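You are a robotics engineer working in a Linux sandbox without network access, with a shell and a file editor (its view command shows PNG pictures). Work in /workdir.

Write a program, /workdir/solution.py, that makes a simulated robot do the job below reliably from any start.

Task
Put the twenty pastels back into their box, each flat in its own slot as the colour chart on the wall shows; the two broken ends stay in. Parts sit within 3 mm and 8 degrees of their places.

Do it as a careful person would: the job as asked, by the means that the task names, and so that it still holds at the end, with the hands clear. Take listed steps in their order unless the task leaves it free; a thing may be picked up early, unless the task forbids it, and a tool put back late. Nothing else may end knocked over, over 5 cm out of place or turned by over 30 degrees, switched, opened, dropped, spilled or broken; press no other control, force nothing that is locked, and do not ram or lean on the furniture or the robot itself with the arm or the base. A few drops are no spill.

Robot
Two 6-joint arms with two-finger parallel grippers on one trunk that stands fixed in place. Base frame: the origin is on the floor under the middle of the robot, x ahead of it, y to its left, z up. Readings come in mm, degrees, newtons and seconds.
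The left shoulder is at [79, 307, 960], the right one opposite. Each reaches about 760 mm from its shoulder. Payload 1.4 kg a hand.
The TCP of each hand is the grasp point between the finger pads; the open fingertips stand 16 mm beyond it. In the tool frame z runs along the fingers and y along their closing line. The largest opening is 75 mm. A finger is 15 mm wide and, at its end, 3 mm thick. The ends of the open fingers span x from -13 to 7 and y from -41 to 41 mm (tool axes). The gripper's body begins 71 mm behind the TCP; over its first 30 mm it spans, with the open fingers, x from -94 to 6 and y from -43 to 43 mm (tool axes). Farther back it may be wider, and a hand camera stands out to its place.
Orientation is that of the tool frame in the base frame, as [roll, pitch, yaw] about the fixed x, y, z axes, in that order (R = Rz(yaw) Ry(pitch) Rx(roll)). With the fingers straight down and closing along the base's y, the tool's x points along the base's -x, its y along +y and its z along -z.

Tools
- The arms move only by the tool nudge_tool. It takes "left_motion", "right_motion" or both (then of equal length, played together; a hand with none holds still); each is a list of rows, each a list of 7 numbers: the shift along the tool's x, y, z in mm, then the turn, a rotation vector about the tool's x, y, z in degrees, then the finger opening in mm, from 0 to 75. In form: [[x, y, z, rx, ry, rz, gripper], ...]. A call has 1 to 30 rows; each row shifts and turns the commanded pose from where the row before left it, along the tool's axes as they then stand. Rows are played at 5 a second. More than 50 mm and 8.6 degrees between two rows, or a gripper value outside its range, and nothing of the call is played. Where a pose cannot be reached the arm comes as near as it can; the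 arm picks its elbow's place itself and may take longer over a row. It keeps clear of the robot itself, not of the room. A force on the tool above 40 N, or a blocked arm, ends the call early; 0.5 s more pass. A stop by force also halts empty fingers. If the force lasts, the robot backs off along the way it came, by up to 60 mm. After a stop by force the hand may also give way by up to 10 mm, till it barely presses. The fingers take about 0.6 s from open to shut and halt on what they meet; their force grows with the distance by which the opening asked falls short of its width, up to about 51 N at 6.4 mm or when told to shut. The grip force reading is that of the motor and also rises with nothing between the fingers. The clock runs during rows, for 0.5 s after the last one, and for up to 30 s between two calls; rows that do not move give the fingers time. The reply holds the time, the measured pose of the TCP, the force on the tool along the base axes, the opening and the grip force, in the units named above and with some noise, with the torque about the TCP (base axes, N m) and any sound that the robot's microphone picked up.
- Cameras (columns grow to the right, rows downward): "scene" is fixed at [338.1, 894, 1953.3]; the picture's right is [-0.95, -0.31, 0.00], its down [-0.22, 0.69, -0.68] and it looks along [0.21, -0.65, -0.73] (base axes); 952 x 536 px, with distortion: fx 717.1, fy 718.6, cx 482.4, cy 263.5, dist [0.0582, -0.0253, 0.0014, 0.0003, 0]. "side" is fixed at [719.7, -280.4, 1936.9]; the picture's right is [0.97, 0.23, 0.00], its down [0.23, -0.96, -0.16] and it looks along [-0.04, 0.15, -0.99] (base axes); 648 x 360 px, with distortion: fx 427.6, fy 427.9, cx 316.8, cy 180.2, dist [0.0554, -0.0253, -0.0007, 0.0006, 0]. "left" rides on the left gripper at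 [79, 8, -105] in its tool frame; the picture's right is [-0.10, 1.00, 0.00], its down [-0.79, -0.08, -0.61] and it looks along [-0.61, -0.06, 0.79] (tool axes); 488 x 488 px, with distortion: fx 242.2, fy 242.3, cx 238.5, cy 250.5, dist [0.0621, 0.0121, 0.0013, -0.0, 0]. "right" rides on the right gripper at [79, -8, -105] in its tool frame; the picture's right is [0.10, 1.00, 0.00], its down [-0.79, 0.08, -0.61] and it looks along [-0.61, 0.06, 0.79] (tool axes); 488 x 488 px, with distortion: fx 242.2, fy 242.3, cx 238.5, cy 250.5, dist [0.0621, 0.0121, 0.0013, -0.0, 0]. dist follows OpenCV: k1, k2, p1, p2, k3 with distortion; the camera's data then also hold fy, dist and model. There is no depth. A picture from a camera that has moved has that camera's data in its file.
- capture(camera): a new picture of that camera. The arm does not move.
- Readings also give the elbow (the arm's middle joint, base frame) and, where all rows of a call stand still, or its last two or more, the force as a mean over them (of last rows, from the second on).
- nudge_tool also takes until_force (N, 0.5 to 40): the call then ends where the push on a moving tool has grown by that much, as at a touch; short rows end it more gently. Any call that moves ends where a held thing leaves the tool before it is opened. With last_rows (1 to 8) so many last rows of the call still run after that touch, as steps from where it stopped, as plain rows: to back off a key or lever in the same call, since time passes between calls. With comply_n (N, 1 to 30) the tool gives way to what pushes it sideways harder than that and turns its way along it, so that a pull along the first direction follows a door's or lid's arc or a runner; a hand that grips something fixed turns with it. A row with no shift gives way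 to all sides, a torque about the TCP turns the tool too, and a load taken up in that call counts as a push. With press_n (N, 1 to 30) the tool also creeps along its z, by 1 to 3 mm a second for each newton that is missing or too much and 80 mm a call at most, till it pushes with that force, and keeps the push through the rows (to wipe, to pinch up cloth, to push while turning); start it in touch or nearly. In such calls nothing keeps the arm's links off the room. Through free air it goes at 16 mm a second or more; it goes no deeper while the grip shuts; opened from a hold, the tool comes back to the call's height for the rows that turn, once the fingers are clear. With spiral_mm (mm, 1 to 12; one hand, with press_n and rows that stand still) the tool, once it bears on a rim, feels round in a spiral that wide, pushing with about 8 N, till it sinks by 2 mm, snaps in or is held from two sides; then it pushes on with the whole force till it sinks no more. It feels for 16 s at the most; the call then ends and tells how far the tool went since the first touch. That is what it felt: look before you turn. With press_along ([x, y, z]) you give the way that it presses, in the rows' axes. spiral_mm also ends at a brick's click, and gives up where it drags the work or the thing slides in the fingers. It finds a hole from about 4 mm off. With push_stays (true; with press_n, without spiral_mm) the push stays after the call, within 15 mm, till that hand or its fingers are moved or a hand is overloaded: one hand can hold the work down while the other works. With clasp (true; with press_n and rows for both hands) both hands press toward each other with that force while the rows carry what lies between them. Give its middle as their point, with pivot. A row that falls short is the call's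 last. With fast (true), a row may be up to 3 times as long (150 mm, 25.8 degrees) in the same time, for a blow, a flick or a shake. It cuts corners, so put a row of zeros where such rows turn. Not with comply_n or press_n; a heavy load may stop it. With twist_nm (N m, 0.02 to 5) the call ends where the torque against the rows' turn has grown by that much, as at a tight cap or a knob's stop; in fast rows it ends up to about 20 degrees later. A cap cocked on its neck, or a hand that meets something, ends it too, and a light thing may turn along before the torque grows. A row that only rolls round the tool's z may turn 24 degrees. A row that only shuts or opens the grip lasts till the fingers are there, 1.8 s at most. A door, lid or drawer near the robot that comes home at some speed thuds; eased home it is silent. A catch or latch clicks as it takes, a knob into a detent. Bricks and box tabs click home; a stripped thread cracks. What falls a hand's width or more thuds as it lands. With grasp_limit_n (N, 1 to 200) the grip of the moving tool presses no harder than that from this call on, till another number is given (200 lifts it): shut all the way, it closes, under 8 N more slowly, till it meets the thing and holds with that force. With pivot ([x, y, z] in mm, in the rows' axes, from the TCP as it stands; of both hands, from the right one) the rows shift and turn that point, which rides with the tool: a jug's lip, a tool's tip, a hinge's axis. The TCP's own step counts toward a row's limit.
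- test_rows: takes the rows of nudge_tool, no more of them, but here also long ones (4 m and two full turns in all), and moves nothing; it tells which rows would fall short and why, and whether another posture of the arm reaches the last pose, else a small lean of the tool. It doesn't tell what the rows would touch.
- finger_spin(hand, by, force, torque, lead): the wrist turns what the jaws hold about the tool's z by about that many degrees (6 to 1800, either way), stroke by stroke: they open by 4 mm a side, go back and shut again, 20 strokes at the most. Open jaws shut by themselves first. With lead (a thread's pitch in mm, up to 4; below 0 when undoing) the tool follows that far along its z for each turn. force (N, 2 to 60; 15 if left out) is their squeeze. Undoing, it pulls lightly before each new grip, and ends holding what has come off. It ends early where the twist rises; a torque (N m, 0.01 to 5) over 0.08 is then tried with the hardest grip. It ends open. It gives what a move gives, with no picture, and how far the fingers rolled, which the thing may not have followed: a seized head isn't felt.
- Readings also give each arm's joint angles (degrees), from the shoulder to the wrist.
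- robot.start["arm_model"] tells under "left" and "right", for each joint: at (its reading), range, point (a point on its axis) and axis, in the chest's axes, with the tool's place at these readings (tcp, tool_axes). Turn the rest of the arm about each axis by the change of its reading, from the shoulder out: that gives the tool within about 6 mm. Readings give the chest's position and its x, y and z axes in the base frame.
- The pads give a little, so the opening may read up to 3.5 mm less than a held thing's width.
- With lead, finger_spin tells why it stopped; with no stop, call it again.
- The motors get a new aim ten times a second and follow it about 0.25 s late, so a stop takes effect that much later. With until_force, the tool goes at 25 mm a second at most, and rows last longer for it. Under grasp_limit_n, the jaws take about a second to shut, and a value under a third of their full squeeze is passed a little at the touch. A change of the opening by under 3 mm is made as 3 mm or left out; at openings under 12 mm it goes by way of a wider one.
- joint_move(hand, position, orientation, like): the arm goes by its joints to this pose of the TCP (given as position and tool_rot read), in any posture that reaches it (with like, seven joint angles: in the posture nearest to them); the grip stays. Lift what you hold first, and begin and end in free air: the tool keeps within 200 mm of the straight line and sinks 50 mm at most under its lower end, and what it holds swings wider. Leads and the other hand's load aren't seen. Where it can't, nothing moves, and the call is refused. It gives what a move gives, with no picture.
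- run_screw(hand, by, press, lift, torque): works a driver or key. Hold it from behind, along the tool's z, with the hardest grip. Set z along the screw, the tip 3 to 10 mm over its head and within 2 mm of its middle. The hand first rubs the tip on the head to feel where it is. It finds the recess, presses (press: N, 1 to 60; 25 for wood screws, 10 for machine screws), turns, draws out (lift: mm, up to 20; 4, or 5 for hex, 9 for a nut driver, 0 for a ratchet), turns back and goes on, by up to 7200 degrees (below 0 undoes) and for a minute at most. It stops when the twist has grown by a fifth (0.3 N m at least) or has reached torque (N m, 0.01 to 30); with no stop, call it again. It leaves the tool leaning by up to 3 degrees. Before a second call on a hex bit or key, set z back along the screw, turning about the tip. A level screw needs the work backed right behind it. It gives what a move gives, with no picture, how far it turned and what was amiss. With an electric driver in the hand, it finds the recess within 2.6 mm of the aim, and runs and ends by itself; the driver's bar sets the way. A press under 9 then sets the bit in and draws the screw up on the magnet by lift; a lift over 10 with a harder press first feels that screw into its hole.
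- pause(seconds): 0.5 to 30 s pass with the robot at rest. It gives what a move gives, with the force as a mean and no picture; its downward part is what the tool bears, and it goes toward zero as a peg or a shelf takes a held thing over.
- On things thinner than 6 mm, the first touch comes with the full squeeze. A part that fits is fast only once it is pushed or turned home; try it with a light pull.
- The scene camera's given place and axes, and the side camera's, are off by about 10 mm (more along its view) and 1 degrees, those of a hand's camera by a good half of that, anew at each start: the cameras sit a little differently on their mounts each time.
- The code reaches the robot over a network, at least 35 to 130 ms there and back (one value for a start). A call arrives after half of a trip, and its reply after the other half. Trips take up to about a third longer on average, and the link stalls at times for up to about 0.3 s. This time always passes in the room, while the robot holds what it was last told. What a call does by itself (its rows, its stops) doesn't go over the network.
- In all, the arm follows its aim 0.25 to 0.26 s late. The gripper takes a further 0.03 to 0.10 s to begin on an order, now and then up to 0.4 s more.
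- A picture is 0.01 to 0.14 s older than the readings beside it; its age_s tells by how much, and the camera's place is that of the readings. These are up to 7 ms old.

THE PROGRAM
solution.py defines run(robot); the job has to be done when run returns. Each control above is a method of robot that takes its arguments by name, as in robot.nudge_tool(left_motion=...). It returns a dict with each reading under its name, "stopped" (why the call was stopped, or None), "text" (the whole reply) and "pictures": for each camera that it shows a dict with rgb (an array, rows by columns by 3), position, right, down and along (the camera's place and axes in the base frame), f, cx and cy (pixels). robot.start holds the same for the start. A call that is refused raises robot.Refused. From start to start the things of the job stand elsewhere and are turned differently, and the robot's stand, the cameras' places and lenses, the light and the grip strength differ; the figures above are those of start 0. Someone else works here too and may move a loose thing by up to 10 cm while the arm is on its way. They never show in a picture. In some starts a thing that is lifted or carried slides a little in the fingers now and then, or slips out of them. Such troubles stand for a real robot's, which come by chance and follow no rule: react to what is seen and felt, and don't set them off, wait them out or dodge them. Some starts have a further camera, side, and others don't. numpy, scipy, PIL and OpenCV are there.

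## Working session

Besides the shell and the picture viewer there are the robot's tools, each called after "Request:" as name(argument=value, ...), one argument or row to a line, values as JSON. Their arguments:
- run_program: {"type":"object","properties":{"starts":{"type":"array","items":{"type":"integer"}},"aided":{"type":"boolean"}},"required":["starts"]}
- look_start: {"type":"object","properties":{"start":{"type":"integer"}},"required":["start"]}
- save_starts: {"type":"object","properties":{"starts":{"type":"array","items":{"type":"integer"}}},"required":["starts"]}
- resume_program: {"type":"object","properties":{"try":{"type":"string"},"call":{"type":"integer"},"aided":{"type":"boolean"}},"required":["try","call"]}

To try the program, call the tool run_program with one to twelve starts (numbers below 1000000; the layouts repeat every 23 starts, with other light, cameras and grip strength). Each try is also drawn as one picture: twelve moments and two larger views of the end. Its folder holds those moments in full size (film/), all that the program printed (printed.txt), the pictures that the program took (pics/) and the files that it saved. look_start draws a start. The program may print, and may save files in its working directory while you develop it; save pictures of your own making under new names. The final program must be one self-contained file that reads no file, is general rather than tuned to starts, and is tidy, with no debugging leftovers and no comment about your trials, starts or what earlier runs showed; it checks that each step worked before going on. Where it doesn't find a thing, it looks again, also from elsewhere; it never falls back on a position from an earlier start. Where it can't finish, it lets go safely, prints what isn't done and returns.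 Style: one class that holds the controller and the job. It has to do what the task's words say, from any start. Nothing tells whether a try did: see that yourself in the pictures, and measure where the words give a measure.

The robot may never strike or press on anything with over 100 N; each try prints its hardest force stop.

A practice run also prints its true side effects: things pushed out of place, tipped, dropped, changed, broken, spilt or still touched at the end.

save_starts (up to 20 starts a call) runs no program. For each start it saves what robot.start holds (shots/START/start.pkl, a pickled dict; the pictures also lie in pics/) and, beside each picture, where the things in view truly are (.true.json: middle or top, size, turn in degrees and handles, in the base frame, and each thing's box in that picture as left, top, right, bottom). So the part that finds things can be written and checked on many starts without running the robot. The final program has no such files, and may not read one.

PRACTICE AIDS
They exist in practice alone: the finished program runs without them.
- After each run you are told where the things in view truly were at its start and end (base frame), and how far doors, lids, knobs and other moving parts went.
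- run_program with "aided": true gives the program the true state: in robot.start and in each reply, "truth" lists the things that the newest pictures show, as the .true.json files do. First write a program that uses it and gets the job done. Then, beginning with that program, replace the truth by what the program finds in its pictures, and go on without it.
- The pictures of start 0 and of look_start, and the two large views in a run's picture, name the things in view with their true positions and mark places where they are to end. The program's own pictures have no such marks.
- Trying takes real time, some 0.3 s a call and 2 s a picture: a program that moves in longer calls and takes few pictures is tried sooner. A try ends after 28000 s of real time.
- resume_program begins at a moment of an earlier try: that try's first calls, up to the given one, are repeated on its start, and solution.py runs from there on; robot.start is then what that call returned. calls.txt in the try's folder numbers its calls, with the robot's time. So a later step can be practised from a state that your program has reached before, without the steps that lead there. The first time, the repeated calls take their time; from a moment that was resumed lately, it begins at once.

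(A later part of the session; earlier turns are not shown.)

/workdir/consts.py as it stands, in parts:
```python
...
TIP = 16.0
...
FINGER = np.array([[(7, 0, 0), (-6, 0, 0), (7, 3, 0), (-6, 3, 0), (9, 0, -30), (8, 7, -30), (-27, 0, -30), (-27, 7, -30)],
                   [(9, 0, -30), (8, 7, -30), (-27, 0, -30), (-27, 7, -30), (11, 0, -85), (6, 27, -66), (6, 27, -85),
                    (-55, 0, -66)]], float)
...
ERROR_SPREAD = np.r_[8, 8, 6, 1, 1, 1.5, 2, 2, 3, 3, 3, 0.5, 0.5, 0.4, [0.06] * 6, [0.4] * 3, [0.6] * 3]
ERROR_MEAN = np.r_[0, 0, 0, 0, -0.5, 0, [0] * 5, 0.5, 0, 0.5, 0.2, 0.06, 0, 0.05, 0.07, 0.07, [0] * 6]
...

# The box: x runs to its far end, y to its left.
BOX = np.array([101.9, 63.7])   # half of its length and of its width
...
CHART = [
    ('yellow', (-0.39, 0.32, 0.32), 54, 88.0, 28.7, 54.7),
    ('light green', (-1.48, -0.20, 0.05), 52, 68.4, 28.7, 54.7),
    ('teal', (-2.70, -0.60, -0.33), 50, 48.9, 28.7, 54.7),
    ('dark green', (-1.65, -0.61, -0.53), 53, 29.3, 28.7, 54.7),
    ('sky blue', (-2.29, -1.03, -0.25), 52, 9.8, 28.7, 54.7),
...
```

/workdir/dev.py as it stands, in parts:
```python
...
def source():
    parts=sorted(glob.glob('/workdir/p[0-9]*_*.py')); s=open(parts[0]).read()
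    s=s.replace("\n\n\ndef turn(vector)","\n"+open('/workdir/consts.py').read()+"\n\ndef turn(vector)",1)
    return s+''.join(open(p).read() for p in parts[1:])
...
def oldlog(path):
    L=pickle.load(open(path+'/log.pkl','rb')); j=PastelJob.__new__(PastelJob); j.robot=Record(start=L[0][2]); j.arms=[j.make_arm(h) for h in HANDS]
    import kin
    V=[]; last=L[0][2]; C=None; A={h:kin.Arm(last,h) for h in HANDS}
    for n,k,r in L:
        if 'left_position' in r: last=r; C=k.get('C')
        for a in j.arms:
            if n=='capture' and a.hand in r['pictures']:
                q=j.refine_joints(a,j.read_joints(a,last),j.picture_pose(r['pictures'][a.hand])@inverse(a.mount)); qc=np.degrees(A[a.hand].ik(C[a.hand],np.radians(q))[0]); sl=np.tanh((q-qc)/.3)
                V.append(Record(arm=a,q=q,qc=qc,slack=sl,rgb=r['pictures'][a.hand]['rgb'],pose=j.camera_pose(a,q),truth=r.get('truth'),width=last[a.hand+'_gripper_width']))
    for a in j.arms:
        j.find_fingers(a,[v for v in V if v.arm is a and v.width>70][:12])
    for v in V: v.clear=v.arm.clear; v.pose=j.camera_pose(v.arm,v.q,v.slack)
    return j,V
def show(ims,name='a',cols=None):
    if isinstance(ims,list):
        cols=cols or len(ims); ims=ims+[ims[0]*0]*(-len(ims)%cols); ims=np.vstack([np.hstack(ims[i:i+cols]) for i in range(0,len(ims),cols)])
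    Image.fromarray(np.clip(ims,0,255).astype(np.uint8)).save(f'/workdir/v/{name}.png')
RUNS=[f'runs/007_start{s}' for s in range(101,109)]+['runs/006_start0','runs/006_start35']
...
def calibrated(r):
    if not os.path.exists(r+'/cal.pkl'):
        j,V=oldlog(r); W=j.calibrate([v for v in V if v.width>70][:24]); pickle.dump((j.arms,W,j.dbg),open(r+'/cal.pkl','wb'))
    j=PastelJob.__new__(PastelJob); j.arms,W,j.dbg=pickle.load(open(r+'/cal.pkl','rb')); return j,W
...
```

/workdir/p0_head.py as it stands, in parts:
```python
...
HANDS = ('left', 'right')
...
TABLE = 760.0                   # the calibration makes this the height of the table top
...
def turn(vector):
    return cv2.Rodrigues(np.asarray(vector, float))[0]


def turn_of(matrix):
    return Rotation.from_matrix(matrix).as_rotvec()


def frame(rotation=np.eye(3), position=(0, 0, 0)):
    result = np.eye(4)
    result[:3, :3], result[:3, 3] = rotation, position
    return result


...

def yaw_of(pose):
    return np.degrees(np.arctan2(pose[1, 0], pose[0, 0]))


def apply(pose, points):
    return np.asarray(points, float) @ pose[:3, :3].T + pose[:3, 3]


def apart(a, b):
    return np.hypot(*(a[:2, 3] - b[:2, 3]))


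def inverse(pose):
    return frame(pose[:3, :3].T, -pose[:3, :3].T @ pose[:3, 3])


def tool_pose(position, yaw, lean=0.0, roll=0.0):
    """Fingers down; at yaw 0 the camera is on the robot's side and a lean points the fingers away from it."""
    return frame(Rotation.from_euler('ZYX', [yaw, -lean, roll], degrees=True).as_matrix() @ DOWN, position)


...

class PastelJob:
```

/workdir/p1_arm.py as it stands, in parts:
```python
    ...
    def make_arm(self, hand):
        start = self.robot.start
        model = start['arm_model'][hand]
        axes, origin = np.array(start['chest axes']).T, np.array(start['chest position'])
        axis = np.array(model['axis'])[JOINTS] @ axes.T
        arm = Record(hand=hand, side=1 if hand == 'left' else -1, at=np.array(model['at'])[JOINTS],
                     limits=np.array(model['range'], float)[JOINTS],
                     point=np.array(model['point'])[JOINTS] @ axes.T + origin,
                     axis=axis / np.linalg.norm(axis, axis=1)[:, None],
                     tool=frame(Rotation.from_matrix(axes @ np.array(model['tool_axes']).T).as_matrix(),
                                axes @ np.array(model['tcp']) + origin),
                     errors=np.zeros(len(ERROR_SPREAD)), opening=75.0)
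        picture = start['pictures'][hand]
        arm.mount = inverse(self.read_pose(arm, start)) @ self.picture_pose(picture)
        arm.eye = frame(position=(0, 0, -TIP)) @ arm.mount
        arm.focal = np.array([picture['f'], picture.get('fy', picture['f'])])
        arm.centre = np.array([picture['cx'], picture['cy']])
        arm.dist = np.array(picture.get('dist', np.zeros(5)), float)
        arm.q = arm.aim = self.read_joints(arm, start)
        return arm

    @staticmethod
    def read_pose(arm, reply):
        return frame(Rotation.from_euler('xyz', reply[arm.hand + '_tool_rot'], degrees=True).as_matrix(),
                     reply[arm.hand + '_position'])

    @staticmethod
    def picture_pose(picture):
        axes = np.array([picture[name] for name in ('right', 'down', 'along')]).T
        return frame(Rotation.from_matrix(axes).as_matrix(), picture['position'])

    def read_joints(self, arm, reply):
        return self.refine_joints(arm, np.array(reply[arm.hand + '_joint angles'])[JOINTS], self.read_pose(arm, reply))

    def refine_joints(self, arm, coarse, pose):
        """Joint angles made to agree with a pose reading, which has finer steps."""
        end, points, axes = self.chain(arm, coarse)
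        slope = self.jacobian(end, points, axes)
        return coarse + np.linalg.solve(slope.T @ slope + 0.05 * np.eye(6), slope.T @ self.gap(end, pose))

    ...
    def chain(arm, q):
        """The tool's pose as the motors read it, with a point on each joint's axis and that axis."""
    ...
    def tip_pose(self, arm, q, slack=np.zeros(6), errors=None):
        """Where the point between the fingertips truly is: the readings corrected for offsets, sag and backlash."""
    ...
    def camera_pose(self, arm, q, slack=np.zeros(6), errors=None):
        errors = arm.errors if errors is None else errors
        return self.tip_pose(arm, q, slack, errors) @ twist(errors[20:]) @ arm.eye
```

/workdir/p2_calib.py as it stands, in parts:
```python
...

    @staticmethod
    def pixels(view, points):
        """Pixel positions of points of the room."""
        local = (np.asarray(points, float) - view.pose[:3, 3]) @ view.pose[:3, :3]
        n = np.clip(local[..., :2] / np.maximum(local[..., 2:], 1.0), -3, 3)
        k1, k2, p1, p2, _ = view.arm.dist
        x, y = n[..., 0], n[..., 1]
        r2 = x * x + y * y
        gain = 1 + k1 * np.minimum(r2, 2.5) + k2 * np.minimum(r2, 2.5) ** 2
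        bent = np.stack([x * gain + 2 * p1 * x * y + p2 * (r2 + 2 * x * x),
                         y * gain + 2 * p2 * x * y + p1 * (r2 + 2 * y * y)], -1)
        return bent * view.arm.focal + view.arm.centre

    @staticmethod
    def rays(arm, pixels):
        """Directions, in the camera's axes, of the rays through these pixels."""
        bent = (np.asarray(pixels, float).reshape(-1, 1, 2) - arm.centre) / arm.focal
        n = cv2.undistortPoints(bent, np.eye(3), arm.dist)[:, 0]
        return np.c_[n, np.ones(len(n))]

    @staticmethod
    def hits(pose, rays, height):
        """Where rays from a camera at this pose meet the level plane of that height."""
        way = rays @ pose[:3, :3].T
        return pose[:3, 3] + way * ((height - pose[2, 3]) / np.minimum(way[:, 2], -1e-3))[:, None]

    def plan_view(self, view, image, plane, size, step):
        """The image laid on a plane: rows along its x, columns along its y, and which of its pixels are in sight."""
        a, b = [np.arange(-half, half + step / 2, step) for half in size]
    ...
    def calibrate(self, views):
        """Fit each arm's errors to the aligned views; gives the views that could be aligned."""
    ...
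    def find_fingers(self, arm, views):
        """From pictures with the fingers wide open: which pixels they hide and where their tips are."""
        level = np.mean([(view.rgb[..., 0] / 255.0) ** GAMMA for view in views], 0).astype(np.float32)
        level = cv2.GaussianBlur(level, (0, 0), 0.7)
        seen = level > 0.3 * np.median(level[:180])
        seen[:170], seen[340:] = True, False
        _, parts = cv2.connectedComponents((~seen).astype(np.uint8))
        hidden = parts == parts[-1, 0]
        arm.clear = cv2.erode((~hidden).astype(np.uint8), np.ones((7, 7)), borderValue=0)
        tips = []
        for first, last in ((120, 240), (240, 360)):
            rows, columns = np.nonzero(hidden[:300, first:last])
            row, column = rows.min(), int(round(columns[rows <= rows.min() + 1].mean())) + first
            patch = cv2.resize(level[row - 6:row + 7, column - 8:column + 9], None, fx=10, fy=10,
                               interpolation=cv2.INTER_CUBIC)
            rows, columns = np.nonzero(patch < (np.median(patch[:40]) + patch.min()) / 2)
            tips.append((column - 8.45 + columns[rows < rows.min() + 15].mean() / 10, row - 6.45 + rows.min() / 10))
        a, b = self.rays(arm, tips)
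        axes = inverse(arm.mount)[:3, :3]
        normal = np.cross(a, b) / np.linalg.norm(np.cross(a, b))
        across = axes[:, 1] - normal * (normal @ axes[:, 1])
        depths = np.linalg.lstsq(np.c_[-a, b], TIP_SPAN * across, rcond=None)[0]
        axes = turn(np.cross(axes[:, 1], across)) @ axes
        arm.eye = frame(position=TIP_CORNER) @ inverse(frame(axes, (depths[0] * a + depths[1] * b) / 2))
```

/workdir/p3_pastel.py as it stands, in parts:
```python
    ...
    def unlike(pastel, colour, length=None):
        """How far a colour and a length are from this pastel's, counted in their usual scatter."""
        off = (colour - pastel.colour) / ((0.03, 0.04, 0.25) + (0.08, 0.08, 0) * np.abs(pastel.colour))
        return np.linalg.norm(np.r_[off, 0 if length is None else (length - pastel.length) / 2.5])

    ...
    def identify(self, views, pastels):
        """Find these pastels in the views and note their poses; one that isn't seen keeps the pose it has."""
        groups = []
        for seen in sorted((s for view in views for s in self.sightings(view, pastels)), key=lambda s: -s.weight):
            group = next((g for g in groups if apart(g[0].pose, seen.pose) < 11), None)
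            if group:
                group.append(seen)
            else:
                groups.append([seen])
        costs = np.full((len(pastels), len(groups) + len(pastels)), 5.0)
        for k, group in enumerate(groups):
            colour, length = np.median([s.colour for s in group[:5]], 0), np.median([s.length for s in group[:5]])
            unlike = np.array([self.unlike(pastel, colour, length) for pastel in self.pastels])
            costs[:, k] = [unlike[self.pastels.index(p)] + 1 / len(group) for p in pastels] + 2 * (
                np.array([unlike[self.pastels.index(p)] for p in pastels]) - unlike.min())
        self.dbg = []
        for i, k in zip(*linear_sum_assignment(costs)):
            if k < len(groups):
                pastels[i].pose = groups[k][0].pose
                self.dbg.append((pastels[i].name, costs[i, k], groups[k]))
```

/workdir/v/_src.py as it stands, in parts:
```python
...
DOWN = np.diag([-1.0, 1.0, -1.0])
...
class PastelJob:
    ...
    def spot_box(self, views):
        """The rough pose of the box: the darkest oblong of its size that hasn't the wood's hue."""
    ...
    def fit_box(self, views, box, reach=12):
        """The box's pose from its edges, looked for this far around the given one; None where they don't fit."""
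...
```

```bash
cd /workdir && python3 - <<'EOF'
s=open('p1_arm.py').read()
s=s.replace("""        arm.q = arm.aim = self.read_joints(arm, start)
""","""        arm.q = arm.aim = self.read_joints(arm, start)
        arm.slack, arm.wood, arm.held = np.zeros(6), WOOD, None
        tool, points, axes = self.chain(arm, np.array([0, 0, 90, 90, 90, 0]))
        wrist = np.r_[points[5, :2], points[4, 2]]
        arm.wrist = apply(inverse(tool), wrist)
        arm.links = np.diff([*points[:4], wrist], axis=0)[:, [0, 2]]
        arm.signs = np.sign([axes[0, 2], 1, 1, 1, axes[4, 0], axes[5, 2]])
""")
s+='''
    @staticmethod
    def ideal_joints(arm, tool):
        """Joint angles for a pose of the TCP, elbow up, or those that stretch the arm toward it."""
        x, y, z = apply(tool, arm.wrist) - arm.point[0]
        bearing = np.arctan2(y, x)
        pitch, roll, spin = Rotation.from_matrix(turn((0, 0, -bearing)) @ tool[:3, :3] @ DOWN).as_euler('YXZ')
        shoulder, upper, fore, hand = arm.links
        reach = np.array([np.hypot(x, y), z]) - shoulder + hand[1] * np.array([np.sin(pitch), np.cos(pitch)])
        a, b, c = np.linalg.norm([upper, fore, reach], axis=1)
        bend = np.arccos(np.clip((c * c - a * a - b * b) / (2 * a * b), -1, 1))
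        first = np.arctan2(*reach) - np.arctan2(b * np.sin(bend), a + b * np.cos(bend))
        second = bend - np.arctan2(*fore)
        return np.degrees([bearing, first, second, pitch - first - second, roll, spin]) * arm.signs + (0, 0, 90, 90, 90, 0)

    def nearest_joints(self, arm, tip, slack=np.zeros(6)):
        tool = tip @ frame(position=(0, 0, -TIP))
        for _ in range(3):
            q = self.ideal_joints(arm, tool)
            tool = self.chain(arm, q)[0] @ inverse(self.tip_pose(arm, q, slack)) @ tip
        return self.ideal_joints(arm, tool)

    def ease(self, arm, tip):
        """How many degrees the joints have to spare at this pose of the fingertips; below zero it is out of reach."""
        q = self.nearest_joints(arm, tip)
        return min(*(q - arm.limits[:, 0] - 3), *(arm.limits[:, 1] - 3 - q), (q[2] - STRAIGHT_ELBOW) / 2)

'''
s=s.replace("arm.eye\n\n\n    @staticmethod\n    def ideal","arm.eye\n\n    @staticmethod\n    def ideal").replace("- shoulder + hand[1] *","- shoulder + hand[1] *")
open('p1_arm.py','w').write(s)
s=open('consts.py').read()
s=s.replace("# The box: x","""STRAIGHT_ELBOW = 28.0           # the elbow is kept bent beyond this reading
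LAG = np.array([0.3, 1.1, 0.8, 0.45, 0.7, 0.9])     # degrees by which friction stops each joint short of its aim
WOOD = np.array([0.39, 0.56])

# Poses for looking over the table, for the right arm: bearing, distance, height, yaw from the bearing, lean, roll.
SURVEY = [(-16, 400, 124, 100, -10, 0), (-16, 490, 124, 100, 0, 0), (32, 490, 124, 100, -10, 0),
          (32, 400, 124, 100, -10, 0), (24, 450, 124, 50, 0, 0), (22, 568, 106, 0, 30, 0),
          (32, 450, 124, -100, -10, 0), (28, 460, 44, -70, 0, 12), (0, 400, 124, -100, -10, 0),
          (8, 400, 124, -50, -10, 0), (-8, 400, 124, -50, -10, 0), (14, 440, 44, 10, 0, 0)]
REST = (-30, 300, 175, 0, 0, 0)

# The box: x""")
open('consts.py','w').write(s)
s=open('p2_calib.py').read()
s=s.replace('''        arm.clear = cv2.erode((~hidden).astype(np.uint8), np.ones((7, 7)), borderValue=0)
''','').replace("which pixels they hide and where their tips are","where the camera sits, going by their tips")
s+='''    def clear_mask(self, arm, opening):
        """The pixels that the gripper doesn't hide at this opening."""
        view = Record(arm=arm, pose=arm.eye)
        parts = [(piece + (0, opening / 2, 0)) * (1, side, 1) for piece in FINGER for side in (-1, 1)]
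        parts.append([(x, y, -75) for x in (10, -90) for y in (-65, 65)])
        hidden = np.zeros(arm.size, np.uint8)
        for part in parts:
            cv2.fillConvexPoly(hidden, cv2.convexHull(np.int32(np.round(self.pixels(view, part)))), 1)
        hidden[int(0.72 * len(hidden)):] = 1
        return cv2.erode(1 - hidden, np.ones((5, 5)), borderValue=0)

'''
open('p2_calib.py','w').write(s)
s=open('p1_arm.py').read().replace("        arm.dist = np","        arm.size = picture['rgb'].shape[:2]\n        arm.dist = np"); open('p1_arm.py','w').write(s)
EOF
cat > t37.py <<'EOF'
from dev import *
j,V=oldlog(RUNS[0]); a=j.arms[1]
j2,W=calibrated(RUNS[0])
for a,b in zip(j.arms,j2.arms):
    a.errors=b.errors
    for v in [v for v in V if v.arm is a][:12:3]:
        t=time.time(); q=j.nearest_joints(a,j.tip_pose(a,v.q)); print(j.ideal_joints(a,j.chain(a,v.q)[0])-v.q,q-v.q,time.time()-t)
out=[]
for v in V:
    if v.width<70 or v is V[0] or v is V[14]:
        m=j.clear_mask(v.arm,v.width); im=(255*(v.rgb/255)**.6).astype(np.uint8); im[(m-cv2.erode(m,np.ones((3,3))))>0]=(255,255,0); out.append(cv2.resize(im[150:380],None,fx=1.5,fy=1.5))
show(out,cols=2)
EOF
sed -i 's/    for v in V: v.clear=v.arm.clear;/    for v in V: v.clear=j.clear_mask(v.arm,v.width);/' dev.py; python3 t37.py
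```

```text
[ -0.00  14.82  13.36 -28.17  -0.00  -0.01] [  0.35  15.57  11.81 -27.41  -0.00   0.35] 0.002482175827026367
[ -0.00  14.80  12.97 -27.76  -0.00  -0.01] [  0.34  15.56  11.38 -26.97  -0.01   0.34] 0.001600027084350586
[  0.00  12.52  13.00 -25.51   0.00  -0.00] [  0.30  13.41  11.12 -24.65   0.00   0.30] 0.0015790462493896484
[  0.00   7.34  22.07 -29.40   0.00  -0.00] [  0.30   8.34  20.19 -28.62  -0.03   0.30] 0.001556396484375
[ -0.01  14.91  13.16 -28.07   0.00   0.00] [ -0.51  14.90  13.56 -28.52   0.03  -0.51] 0.001544952392578125
[ -0.01  14.88  12.66 -27.53   0.00   0.00] [ -0.50  14.86  13.06 -27.98   0.03  -0.50] 0.001565694808959961
[ -0.01  12.51  13.03 -25.53  -0.00   0.00] [ -0.44  12.38  13.53 -25.82   0.02  -0.43] 0.0015361309051513672
[ -0.01   7.24  22.24 -29.48   0.00   0.00] [ -0.44   7.22  22.49 -29.60   0.07  -0.43] 0.0015933513641357422
```

View /workdir/v/a.png

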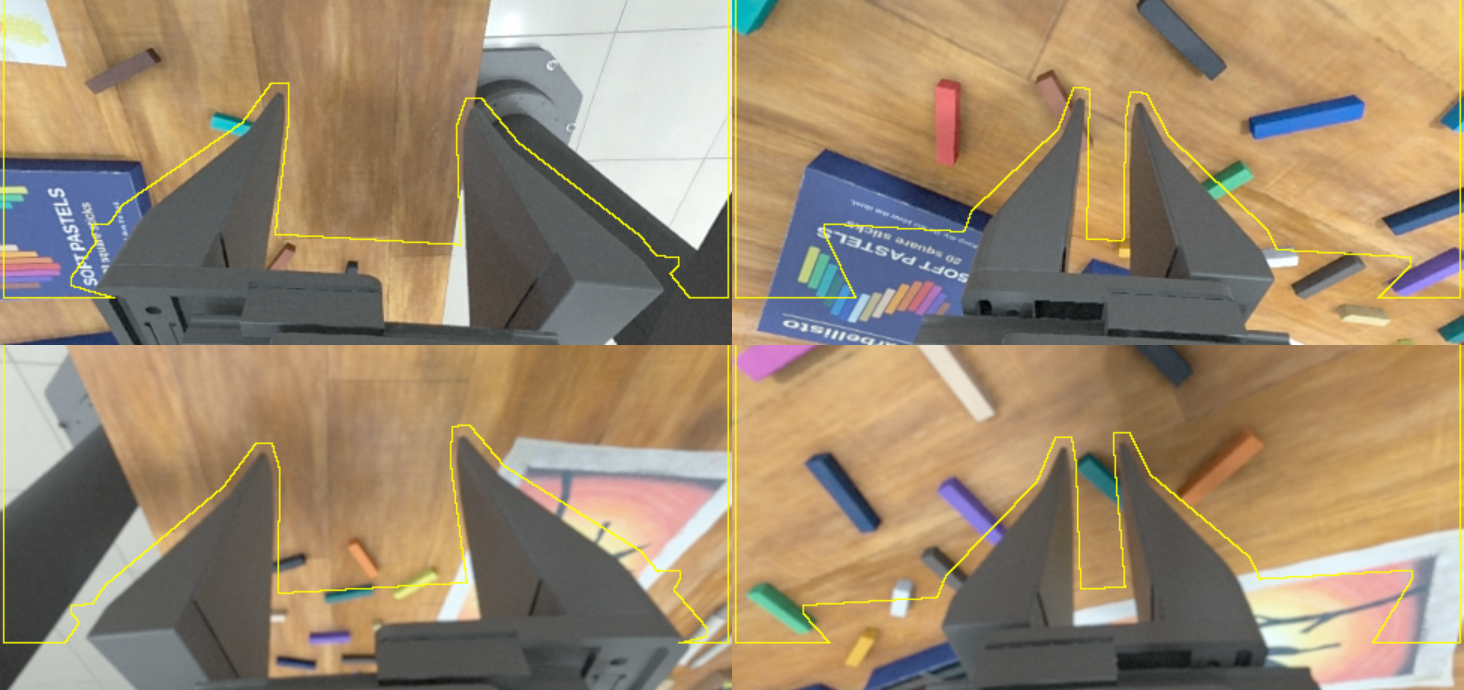

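```bash
cd /workdir && sed -i 's/- shoulder + hand\[1\] \*/- shoulder - hand[1] */' p1_arm.py && sed -i 's/parts.append(\[(x, y, -75) for x in (10, -90) for y in (-65, 65)\])/parts.append([(x, y, -78) for x in (7, -90) for y in (-55, 55)])/' p2_calib.py && python3 t37.py | head -5
cat > p5_move.py <<'EOF'
    # ------------------------------------------------------------------ moving

    def note(self, arm, reply):
        """Take over what a move's reply says about this arm."""
        arm.q = self.read_joints(arm, reply)
        arm.slack = np.where(np.abs(arm.q - arm.aim) > 0.15, np.tanh((arm.q - arm.aim) / 0.3), arm.slack)
        arm.width, arm.tip = reply[arm.hand + '_gripper_width'], self.tip_pose(arm, arm.q, arm.slack)

    def jump(self, arm, q):
        """Go by the joints; afterwards the robot's aim is known for certain."""
        arm.aim, pose = q, self.chain(arm, q)[0]
        self.note(arm, self.robot.joint_move(hand=arm.hand, position=pose[:3, 3].tolist(), like=np.insert(q, 2, 0).tolist(),
                                             orientation=Rotation.from_matrix(pose[:3, :3]).as_euler('xyz', True).tolist()))

    def play(self, arm, aims, opening=None, **options):
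        """Send joint aims as rows. If the robot breaks off, the hand is raised and Mishap tells of it."""
        arm.opening = arm.opening if opening is None else float(opening)
        rows = []
        for aim in aims:
            step = inverse(self.chain(arm, arm.aim)[0]) @ self.chain(arm, aim)[0]
            shift, spin = step[:3, 3], turn_of(step[:3, :3])
            count = int(max(np.linalg.norm(shift) / 48, np.degrees(np.linalg.norm(spin)) / 8.4)) + 1
            rows += [[*(shift @ turn(spin * k / count) / count).tolist(), *np.degrees(spin / count).tolist(), arm.opening]
                     for k in range(count)]
            arm.aim = aim
        for first in range(0, len(rows), 30):
            reply = self.robot.nudge_tool(**{arm.hand + '_motion': rows[first:first + 30]}, **options)
            self.note(arm, reply)
            if reply['stopped']:
                self.jump(arm, self.nearest_joints(arm, raised(arm.tip, max(CARRY - height_of(arm.tip), 0))))
                raise Mishap(f'the {arm.hand} arm was stopped: {reply["stopped"]}')

    def way(self, arm, start, goal, pace=5.0):
        """Aims from one set of joint angles to another, with the fingertips' height changing evenly."""
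        count = int((np.abs(goal - start) / (0.8, 1, 1, 1.2, 1.2, 1.6)).max() / pace) + 1
        low, high = (self.tip_pose(arm, q)[2, 3] for q in (start, goal))
        aims = []
        for part in np.arange(1, count) / count:
            tip = self.tip_pose(arm, start + part * (goal - start))
            aims.append(self.nearest_joints(arm, raised(tip, low + part * (high - low) - tip[2, 3])))
        return aims + [goal]

    def route(self, arm, goal):
        """Aims that take the hand up to the carrying height, across, and down to these joint angles."""
        stops = [arm.aim]
        for q in (arm.aim, goal):
            tip = self.tip_pose(arm, q)
            if height_of(tip) < CARRY - 5:
                stops.append(self.nearest_joints(arm, raised(tip, CARRY - height_of(tip))))
        stops.append(goal)
        return [aim for a, b in zip(stops, stops[1:]) for aim in self.way(arm, a, b)]

    def travel(self, arm, tip, opening=None):
        q = self.nearest_joints(arm, tip)
        aims = self.route(arm, q)
        self.play(arm, aims[:-1] + [q + LAG * np.sign(q - ([arm.aim] + aims)[-2])] * 3, opening)

    @staticmethod
    def around(arm, bearing, distance, height, yaw, lean, roll):
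        """A pose given from the arm's foot, mirrored for the left arm."""
        angle = np.radians(-arm.side * bearing)
        place = arm.point[0, :2] + distance * np.array([np.cos(angle), np.sin(angle)])
        return tool_pose((*place, TABLE + height), -arm.side * (bearing + yaw), lean, -arm.side * roll)

    def look(self, arm):
        picture = self.robot.capture(camera=arm.hand)['pictures'][arm.hand]
        q = self.refine_joints(arm, arm.q, self.picture_pose(picture) @ inverse(arm.mount))
        arm.q, arm.tip = q, self.tip_pose(arm, q, arm.slack)
        return Record(arm=arm, q=q, slack=arm.slack, rgb=np.asarray(picture['rgb']), tones=None, tip=arm.tip,
                      pose=self.camera_pose(arm, q, arm.slack), clear=self.clear_mask(arm, arm.width))

    def use(self, arm):
        """Get the other arm out of this one's way."""
        for other in self.arms:
            if other is not arm and apart(other.tip, self.around(other, *REST)) > 40:
                self.travel(other, self.around(other, *REST))

    def survey(self):
        """Look over the table with both hands, and calibrate the arms and their cameras from the pictures."""
        views = []
        for arm in self.arms:
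            self.jump(arm, self.nearest_joints(arm, self.around(arm, *REST)))
        for arm in self.arms:
            self.use(arm)
            own = []
            for pose in SURVEY:
                self.travel(arm, self.around(arm, *pose), 75)
                own.append(self.look(arm))
            self.find_fingers(arm, own)
            for view in own:
                view.pose, view.clear = self.camera_pose(arm, view.q, view.slack), self.clear_mask(arm, 75)
            arm.wood = np.median([self.wood_tone(view)[:2] for view in own], 0)
            views += own
        return self.calibrate(views)

EOF
python3 - <<'EOF'
s=open('p0_head.py').read()
s=s.replace('''def yaw_of(pose):''','''def raised(pose, rise):
    return frame(position=(0, 0, rise)) @ pose


def height_of(pose):
    return pose[2, 3] - TABLE


def yaw_of(pose):''').replace('''class PastelJob:
''','''class Mishap(Exception):
    """A step didn't work out."""


class PastelJob:
    def __init__(self, robot):
        self.robot = robot
        self.arms = [self.make_arm(hand) for hand in HANDS]
        self.pastels = [Record(index=k, name=name, colour=np.array(colour), length=length, slot=np.array([x, y]),
                               slot_length=slot_length, pose=None, home=False)
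                        for k, (name, colour, length, x, y, slot_length) in enumerate(CHART)]

''')
open('p0_head.py','w').write(s)
s=open('p3_pastel.py').read()
a=s.index("    @staticmethod\n    def tones"); b=s.index("    @staticmethod\n    def corners")
s=s[:a]+'''    @staticmethod
    def log_tones(view):
        """Per pixel: log(red / green), log(green / blue) and log brightness."""
        level = np.log(cv2.GaussianBlur(view.rgb.astype(np.float32), (0, 0), 0.7) + 6)
        return np.dstack([level[..., 0] - level[..., 1], level[..., 1] - level[..., 2], level.mean(2)])

    def wood_tone(self, view):
        tones = self.log_tones(view)
        wood = (view.clear > 0) & (np.abs(tones[..., :2] - view.arm.wood) < (0.2, 0.35)).all(2)
        return np.median(tones[wood], 0) if wood.sum() > 2000 else np.r_[view.arm.wood, 4.6]

    def tones(self, view):
        """The picture's tones, relative to the wood's in this camera."""
        if view.tones is None:
            view.tones = np.float32(self.log_tones(view) - np.r_[view.arm.wood, self.wood_tone(view)[2]])
        return view.tones

'''+s[b:]
a=s.index("            costs[:, k] = [unlike"); b=s.index("        self.dbg = []")
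s=s[:a]+"            costs[:, k] = (3 * unlike - 2 * unlike.min() + 1 / len(group))[[pastel.index for pastel in pastels]]\n"+s[b:]
open('p3_pastel.py','w').write(s)
s=open('p1_arm.py').read()
s=s.replace("errors=np.zeros(len(ERROR_SPREAD))","errors=ERROR_MEAN"); open('p1_arm.py','w').write(s)
s=open('consts.py').read().replace("WOOD =","CARRY = 60.0                    # height of the fingertips on the way across the table\nWOOD ="); open('consts.py','w').write(s)
EOF
cat > harness.py <<'EOF'

import pickle, time, traceback
np.set_printoptions(suppress=True, linewidth=220, formatter={'float': lambda x: f'{x:.2f}'})
class Spy:
    def __init__(s, robot): s.r=robot; s.start=robot.start; s.Refused=robot.Refused; s.log=[]; s.n=0; s.last=robot.start
    def __getattr__(s, name):
        def call(**k):
            r=getattr(s.r,name)(**k); s.n+=1
            s.log.append((s.n,name,k,{a:b for a,b in r.items() if a not in('pictures','text')}))
            if 'time_s' in r and name!='capture': s.last=r
            return r
        return call
class Dev(PastelJob):
    views=[]; marks={}
    def look(s, arm):
        v=PastelJob.look(s,arm); v.n=s.robot.n; v.truth=s.robot.log[-1][3].get('truth'); v.box=getattr(s,'box',None); v.homes=[p.home for p in s.pastels]; v.held=arm.held and (arm.held.pastel.index,arm.held.pose.copy()); v.width=arm.width; s.views.append(v); return v
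    def say(s,*a): print(f'[{s.robot.n} {s.robot.last["time_s"]:.0f}s]',*[f'{x:.2f}' if isinstance(x,float) else x for x in a])
    def state(s): return {k:v for k,v in s.__dict__.items() if k not in('robot','dbg')}
    def mark(s): s.marks[s.robot.n]=pickle.dumps(s.state())
    def dump(s):
        for v in s.views: v.tones=None
        pickle.dump(dict(views=s.views,log=s.robot.log,state=s.state(),marks=s.marks),open('dev.pkl','wb'))
def run(robot):
    j=Dev(Spy(robot))
    try:
        if RESUME:
            import base64,zlib; j.robot.n=RESUME[0]; j.__dict__.update(pickle.loads(zlib.decompress(base64.b64decode(RESUME[1]))))
        experiment(j)
    except Exception: traceback.print_exc(file=__import__('sys').stdout)
    finally: j.dump()
EOF
cat > mk.py <<'EOF'
import sys,pickle,base64,zlib
from dev import source
s=source()+open('harness.py').read()+open(sys.argv[1]).read()
R=None
if len(sys.argv)>2:
    n=int(sys.argv[3]); R=(n,base64.b64encode(zlib.compress(pickle.load(open(sys.argv[2]+'/dev.pkl','rb'))['marks'][n])).decode())
s+=f'\nRESUME={R!r}\n'; compile(s,'s','exec'); open('solution.py','w').write(s)
EOF
cat >> dev.py <<'EOF'
def load(r):
    D=pickle.load(open(glob.glob(f'/workdir/runs/{r}*')[0]+'/dev.pkl','rb')); j=PastelJob.__new__(PastelJob); j.__dict__.update(D['state']); return j,{v.n:v for v in D['views']},D['log']
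def bright(im,g=.6): return (255*(im/255)**g).astype(np.uint8)
EOF
cat > x1.py <<'EOF'
def experiment(j):
    W=j.survey(); j.say('views',len(W),'scale',j.dbg[0],'res',j.dbg[1].std(0))
    j.identify(W,j.pastels); j.box=j.fit_box(W,j.spot_box(W)); j.say('missing',[p.name for p in j.pastels if p.pose is None],'box',j.box is not None and j.box[:2,3]); j.mark()
    arm=j.arms[1]; D=np.array([1,1,-1,-1,1,1.])
    for b,r,yaw in ((20,380,60),(5,480,-40)):
        G=j.around(arm,b,r,30,yaw,0,0); q=j.nearest_joints(arm,G); j.travel(arm,raised(G,30))
        for n in (1,3,8):
            E=[]
            for k in range(4):
                q0=q-D*(2*LAG+1.5); j.play(arm,[q0,q0]+[q0+(q+D*LAG-q0)*(i+1)/n for i in range(n)]+[q+D*LAG]); E.append(np.r_[(arm.q-q)*D,j.tip_pose(arm,arm.q)[:3,3]-G[:3,3]])
            j.say(r,n,np.mean(E,0),np.std(E,0))
EOF
python3 mk.py x1.py
```

```text
[ -0.00  -0.01   0.01   0.01  -0.00  -0.01] [ -0.00  -0.01   0.01   0.01  -0.00  -0.01] 0.0027570724487304688
[ -0.00  -0.01   0.02   0.01  -0.00  -0.01] [ -0.00  -0.01   0.01   0.01  -0.00  -0.01] 0.0017993450164794922
[  0.00  -0.01   0.02   0.00   0.00  -0.00] [  0.00  -0.01   0.02   0.00   0.00  -0.00] 0.0016162395477294922
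[  0.00  -0.02   0.02   0.00   0.00  -0.00] [  0.00  -0.02   0.02   0.00   0.00  -0.00] 0.0015511512756347656
[ -0.01  -0.01   0.00   0.01   0.00   0.00] [ -0.01  -0.01   0.00   0.01   0.00   0.00] 0.0016617774963378906
```

Request:
run_program(
  starts=[109,110,111],
  aided=true,
)

```text
start 109: the program ran to its end; ended at 176 s after 77 calls; force stops 0; side effects: none; picture: runs/008_start109/film.png
truly, at the start (base frame, mm): black pastel middle [475.0, 64.0, 765.0], turned 114.0 degrees; dark grey pastel middle [384.0, 128.0, 765.0], turned 55.0 degrees; umber pastel middle [397.0, 53.0, 765.0], turned 69.0 degrees; navy blue pastel middle [490.0, -64.0, 765.0], turned 89.0 degrees; royal blue pastel middle [449.0, -76.0, 765.0], turned -103.0 degrees; sky blue pastel middle [494.0, 336.0, 765.0], turned 166.0 degrees; dark green pastel middle [357.0, 273.0, 765.0], turned -112.0 degrees; teal pastel middle [451.0, -164.0, 765.0], turned -54.0 degrees; light green pastel middle [350.0, -259.0, 765.0], turned -31.0 degrees; yellow pastel middle [408.0, 340.0, 765.0], turned 120.0 degrees; dark brown pastel middle [434.0, 127.0, 765.0], turned -87.0 degrees; sienna pastel middle [477.0, -282.0, 765.0], turned -97.0 degrees; violet pastel middle [298.0, 13.0, 765.0], turned -29.0 degrees; magenta pastel middle [299.0, 227.0, 765.0], turned -39.0 degrees; red pastel middle [385.0, -179.0, 765.0], turned 155.0 degrees; dark orange pastel middle [322.0, 358.0, 765.0], turned -158.0 degrees
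truly, at the end (base frame, mm): black pastel middle [475.0, 64.0, 765.0], turned 114.0 degrees; dark grey pastel middle [384.0, 128.0, 765.0], turned 55.0 degrees; umber pastel middle [397.0, 53.0, 765.0], turned 69.0 degrees; navy blue pastel middle [490.0, -64.0, 765.0], turned 89.0 degrees; royal blue pastel middle [449.0, -76.0, 765.0], turned -103.0 degrees; sky blue pastel middle [494.0, 336.0, 765.0], turned 166.0 degrees; dark green pastel middle [357.0, 273.0, 765.0], turned -112.0 degrees; teal pastel middle [451.0, -164.0, 765.0], turned -54.0 degrees; light green pastel middle [350.0, -259.0, 765.0], turned -31.0 degrees; yellow pastel middle [408.0, 340.0, 765.0], turned 120.0 degrees; dark brown pastel middle [434.0, 127.0, 765.0], turned -87.0 degrees; sienna pastel middle [477.0, -282.0, 765.0], turned -97.0 degrees; violet pastel middle [298.0, 13.0, 765.0], turned -29.0 degrees; magenta pastel middle [299.0, 227.0, 765.0], turned -39.0 degrees; red pastel middle [385.0, -179.0, 765.0], turned 155.0 degrees; dark orange pastel middle [322.0, 358.0, 765.0], turned -158.0 degrees
[51 88s] views 24 scale 0.16 res [0.56 0.89 0.21 0.27 0.20 0.33]
[51 88s] missing [] box [631.42 54.64]
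[56 127s] 380 1 [-0.04 -0.02 0.05 -0.32 -0.24 0.02 -1.22 -0.04 0.31] [0.08 0.21 0.27 0.14 0.07 0.10 0.94 0.56 1.01]
[60 134s] 380 3 [-0.09 -0.16 -0.11 -0.39 -0.11 0.12 -1.85 -1.11 0.73] [0.07 0.02 0.19 0.21 0.06 0.04 0.75 0.38 0.73]
[64 146s] 380 8 [-0.11 0.03 0.25 -0.70 -0.11 0.32 -1.50 -1.04 1.00] [0.02 0.03 0.10 0.11 0.07 0.03 0.04 0.38 0.20]
[69 157s] 480 1 [0.30 0.03 0.74 -0.65 -0.10 0.25 0.56 2.94 3.00] [0.07 0.25 0.59 0.30 0.08 0.09 0.92 0.39 0.80]
[73 164s] 480 3 [0.17 0.17 0.63 -0.75 -0.04 0.23 -0.72 1.58 1.57] [0.03 0.27 0.42 0.22 0.04 0.04 0.55 0.26 0.54]
[77 176s] 480 8 [0.03 0.29 0.91 -0.78 0.12 0.25 0.40 -0.04 1.62] [0.09 0.23 0.33 0.17 0.08 0.17 0.35 0.71 0.87]

start 110: the program ran to its end; ended at 176 s after 77 calls; force stops 0; side effects: none; picture: runs/008_start110/film.png
truly, at the start (base frame, mm): black pastel middle [588.0, 117.0, 765.0], turned 98.0 degrees; dark grey pastel middle [454.0, -134.0, 765.0], turned 22.0 degrees; umber pastel middle [530.0, -96.0, 765.0], turned -22.0 degrees; navy blue pastel middle [548.0, 53.0, 765.0], turned 130.0 degrees; royal blue pastel middle [432.0, -287.0, 765.0], turned 28.0 degrees; sky blue pastel middle [412.0, 141.0, 765.0], turned -37.0 degrees; dark green pastel middle [481.0, 77.0, 765.0], turned 129.0 degrees; teal pastel middle [541.0, -321.0, 765.0], turned 100.0 degrees; light green pastel middle [438.0, -332.0, 765.0], turned -166.0 degrees; yellow pastel middle [582.0, -46.0, 765.0], turned -8.0 degrees; dark brown pastel middle [567.0, -204.0, 765.0], turned -94.0 degrees; sienna pastel middle [407.0, -45.0, 765.0], turned -105.0 degrees; violet pastel middle [587.0, -126.0, 765.0], turned -109.0 degrees; magenta pastel middle [412.0, 48.0, 765.0], turned 55.0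 degrees; red pastel middle [421.0, -189.0, 765.0], turned 44.0 degrees; dark orange pastel middle [565.0, 169.0, 765.0], turned -13.0 degrees
truly, at the end (base frame, mm): black pastel middle [588.0, 117.0, 765.0], turned 98.0 degrees; dark grey pastel middle [454.0, -134.0, 765.0], turned 22.0 degrees; umber pastel middle [530.0, -96.0, 765.0], turned -22.0 degrees; navy blue pastel middle [548.0, 53.0, 765.0], turned 130.0 degrees; royal blue pastel middle [432.0, -287.0, 765.0], turned 28.0 degrees; sky blue pastel middle [412.0, 141.0, 765.0], turned -37.0 degrees; dark green pastel middle [481.0, 77.0, 765.0], turned 129.0 degrees; teal pastel middle [541.0, -321.0, 765.0], turned 100.0 degrees; light green pastel middle [438.0, -332.0, 765.0], turned -166.0 degrees; yellow pastel middle [582.0, -46.0, 765.0], turned -8.0 degrees; dark brown pastel middle [567.0, -204.0, 765.0], turned -94.0 degrees; sienna pastel middle [407.0, -45.0, 765.0], turned -105.0 degrees; violet pastel middle [587.0, -126.0, 765.0], turned -109.0 degrees; magenta pastel middle [412.0, 48.0, 765.0], turned 55.0 degrees; red pastel middle [421.0, -189.0, 765.0], turned 44.0 degrees; dark orange pastel middle [565.0, 169.0, 765.0], turned -13.0 degrees
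[51 88s] views 24 scale -0.57 res [0.46 0.83 0.16 0.12 0.19 0.43]
[51 88s] missing [] box [727.86 0.46]
[56 127s] 380 1 [0.45 0.38 -0.02 0.03 -0.19 0.56 -2.58 2.84 -2.64] [0.19 0.20 0.22 0.18 0.08 0.18 1.01 0.92 0.99]
[60 134s] 380 3 [0.13 0.16 0.01 -0.18 -0.16 0.36 -1.74 0.74 -1.03] [0.11 0.13 0.13 0.07 0.10 0.08 0.26 0.76 0.41]
[64 146s] 380 8 [-0.00 0.07 0.09 -0.32 -0.16 0.38 -1.29 0.03 -0.07] [0.04 0.13 0.21 0.21 0.05 0.11 0.90 0.37 1.02]
[69 157s] 480 1 [0.40 -0.09 0.47 -0.21 0.02 0.51 1.50 3.53 2.54] [0.11 0.61 1.00 0.50 0.05 0.16 1.74 1.09 1.03]
[73 165s] 480 3 [0.19 -0.30 -0.77 0.19 0.03 0.49 -1.77 1.58 -0.68] [0.07 0.48 0.91 0.41 0.05 0.04 1.17 0.67 1.15]
[77 176s] 480 8 [-0.06 -0.14 -0.03 -0.02 0.10 0.52 0.51 -0.61 0.91] [0.08 0.23 0.53 0.19 0.13 0.01 1.46 0.39 0.52]

start 111: the program ran to its end; ended at 177 s after 77 calls; force stops 0; side effects: none; picture: runs/008_start111/film.png
truly, at the start (base frame, mm): black pastel middle [472.0, 64.0, 765.0], turned 9.0 degrees; dark grey pastel middle [557.0, 198.0, 765.0], turned 129.0 degrees; umber pastel middle [489.0, -165.0, 765.0], turned -172.0 degrees; navy blue pastel middle [598.0, 116.0, 765.0], turned -174.0 degrees; royal blue pastel middle [467.0, -271.0, 765.0], turned 27.0 degrees; sky blue pastel middle [407.0, -151.0, 765.0], turned 0.0 degrees; dark green pastel middle [470.0, 114.0, 765.0], turned 39.0 degrees; teal pastel middle [517.0, -94.0, 765.0], turned 111.0 degrees; light green pastel middle [517.0, -199.0, 765.0], turned 171.0 degrees; yellow pastel middle [525.0, 63.0, 765.0], turned 73.0 degrees; dark brown pastel middle [544.0, -321.0, 765.0], turned 52.0 degrees; sienna pastel middle [484.0, -338.0, 765.0], turned 140.0 degrees; violet pastel middle [590.0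, 26.0, 765.0], turned -163.0 degrees; magenta pastel middle [578.0, -44.0, 765.0], turned 143.0 degrees; red pastel middle [486.0, -416.0, 765.0], turned -22.0 degrees; dark orange pastel middle [388.0, 39.0, 765.0], turned 98.0 degrees
truly, at the end (base frame, mm): black pastel middle [472.0, 64.0, 765.0], turned 9.0 degrees; dark grey pastel middle [557.0, 198.0, 765.0], turned 129.0 degrees; umber pastel middle [489.0, -165.0, 765.0], turned -172.0 degrees; navy blue pastel middle [598.0, 116.0, 765.0], turned -174.0 degrees; royal blue pastel middle [467.0, -271.0, 765.0], turned 27.0 degrees; sky blue pastel middle [407.0, -151.0, 765.0], turned 0.0 degrees; dark green pastel middle [470.0, 114.0, 765.0], turned 39.0 degrees; teal pastel middle [517.0, -94.0, 765.0], turned 111.0 degrees; light green pastel middle [517.0, -199.0, 765.0], turned 171.0 degrees; yellow pastel middle [525.0, 63.0, 765.0], turned 73.0 degrees; dark brown pastel middle [544.0, -321.0, 765.0], turned 52.0 degrees; sienna pastel middle [484.0, -338.0, 765.0], turned 140.0 degrees; violet pastel middle [590.0, 26.0, 765.0], turned -163.0 degrees; magenta pastel middle [578.0, -44.0, 765.0], turned 143.0 degrees; red pastel middle [486.0, -416.0, 765.0], turned -22.0 degrees; dark orange pastel middle [388.0, 39.0, 765.0], turned 98.0 degrees
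[51 89s] views 24 scale -0.53 res [0.41 0.71 0.17 0.14 0.18 0.36]
[51 89s] missing [] box [732.46 -90.92]
[56 128s] 380 1 [-0.07 -0.23 -0.55 0.11 -0.29 0.16 -2.58 -0.90 -0.68] [0.19 0.04 0.41 0.36 0.09 0.19 1.07 1.07 1.43]
[60 135s] 380 3 [0.16 0.17 0.09 -0.22 -0.13 0.37 -1.58 0.81 -0.70] [0.13 0.08 0.14 0.12 0.10 0.10 0.56 0.96 0.29]
[64 146s] 380 8 [0.00 0.19 0.13 -0.17 -0.12 0.41 -0.88 0.02 -0.72] [0.15 0.05 0.17 0.15 0.08 0.24 1.04 0.68 0.39]
[69 159s] 480 1 [-0.08 -0.25 -0.87 0.69 -0.16 0.14 -0.64 -0.26 -1.62] [0.12 0.27 0.71 0.42 0.11 0.12 1.15 1.16 1.17]
[73 166s] 480 3 [0.08 0.16 0.22 -0.26 -0.17 0.23 -0.53 1.07 -0.15] [0.08 0.34 0.59 0.42 0.09 0.10 0.50 0.79 1.11]
[77 177s] 480 8 [-0.09 -0.09 -0.11 0.11 -0.06 0.26 0.34 -0.53 0.22] [0.08 0.42 0.61 0.30 0.07 0.11 1.29 0.69 0.88]
```

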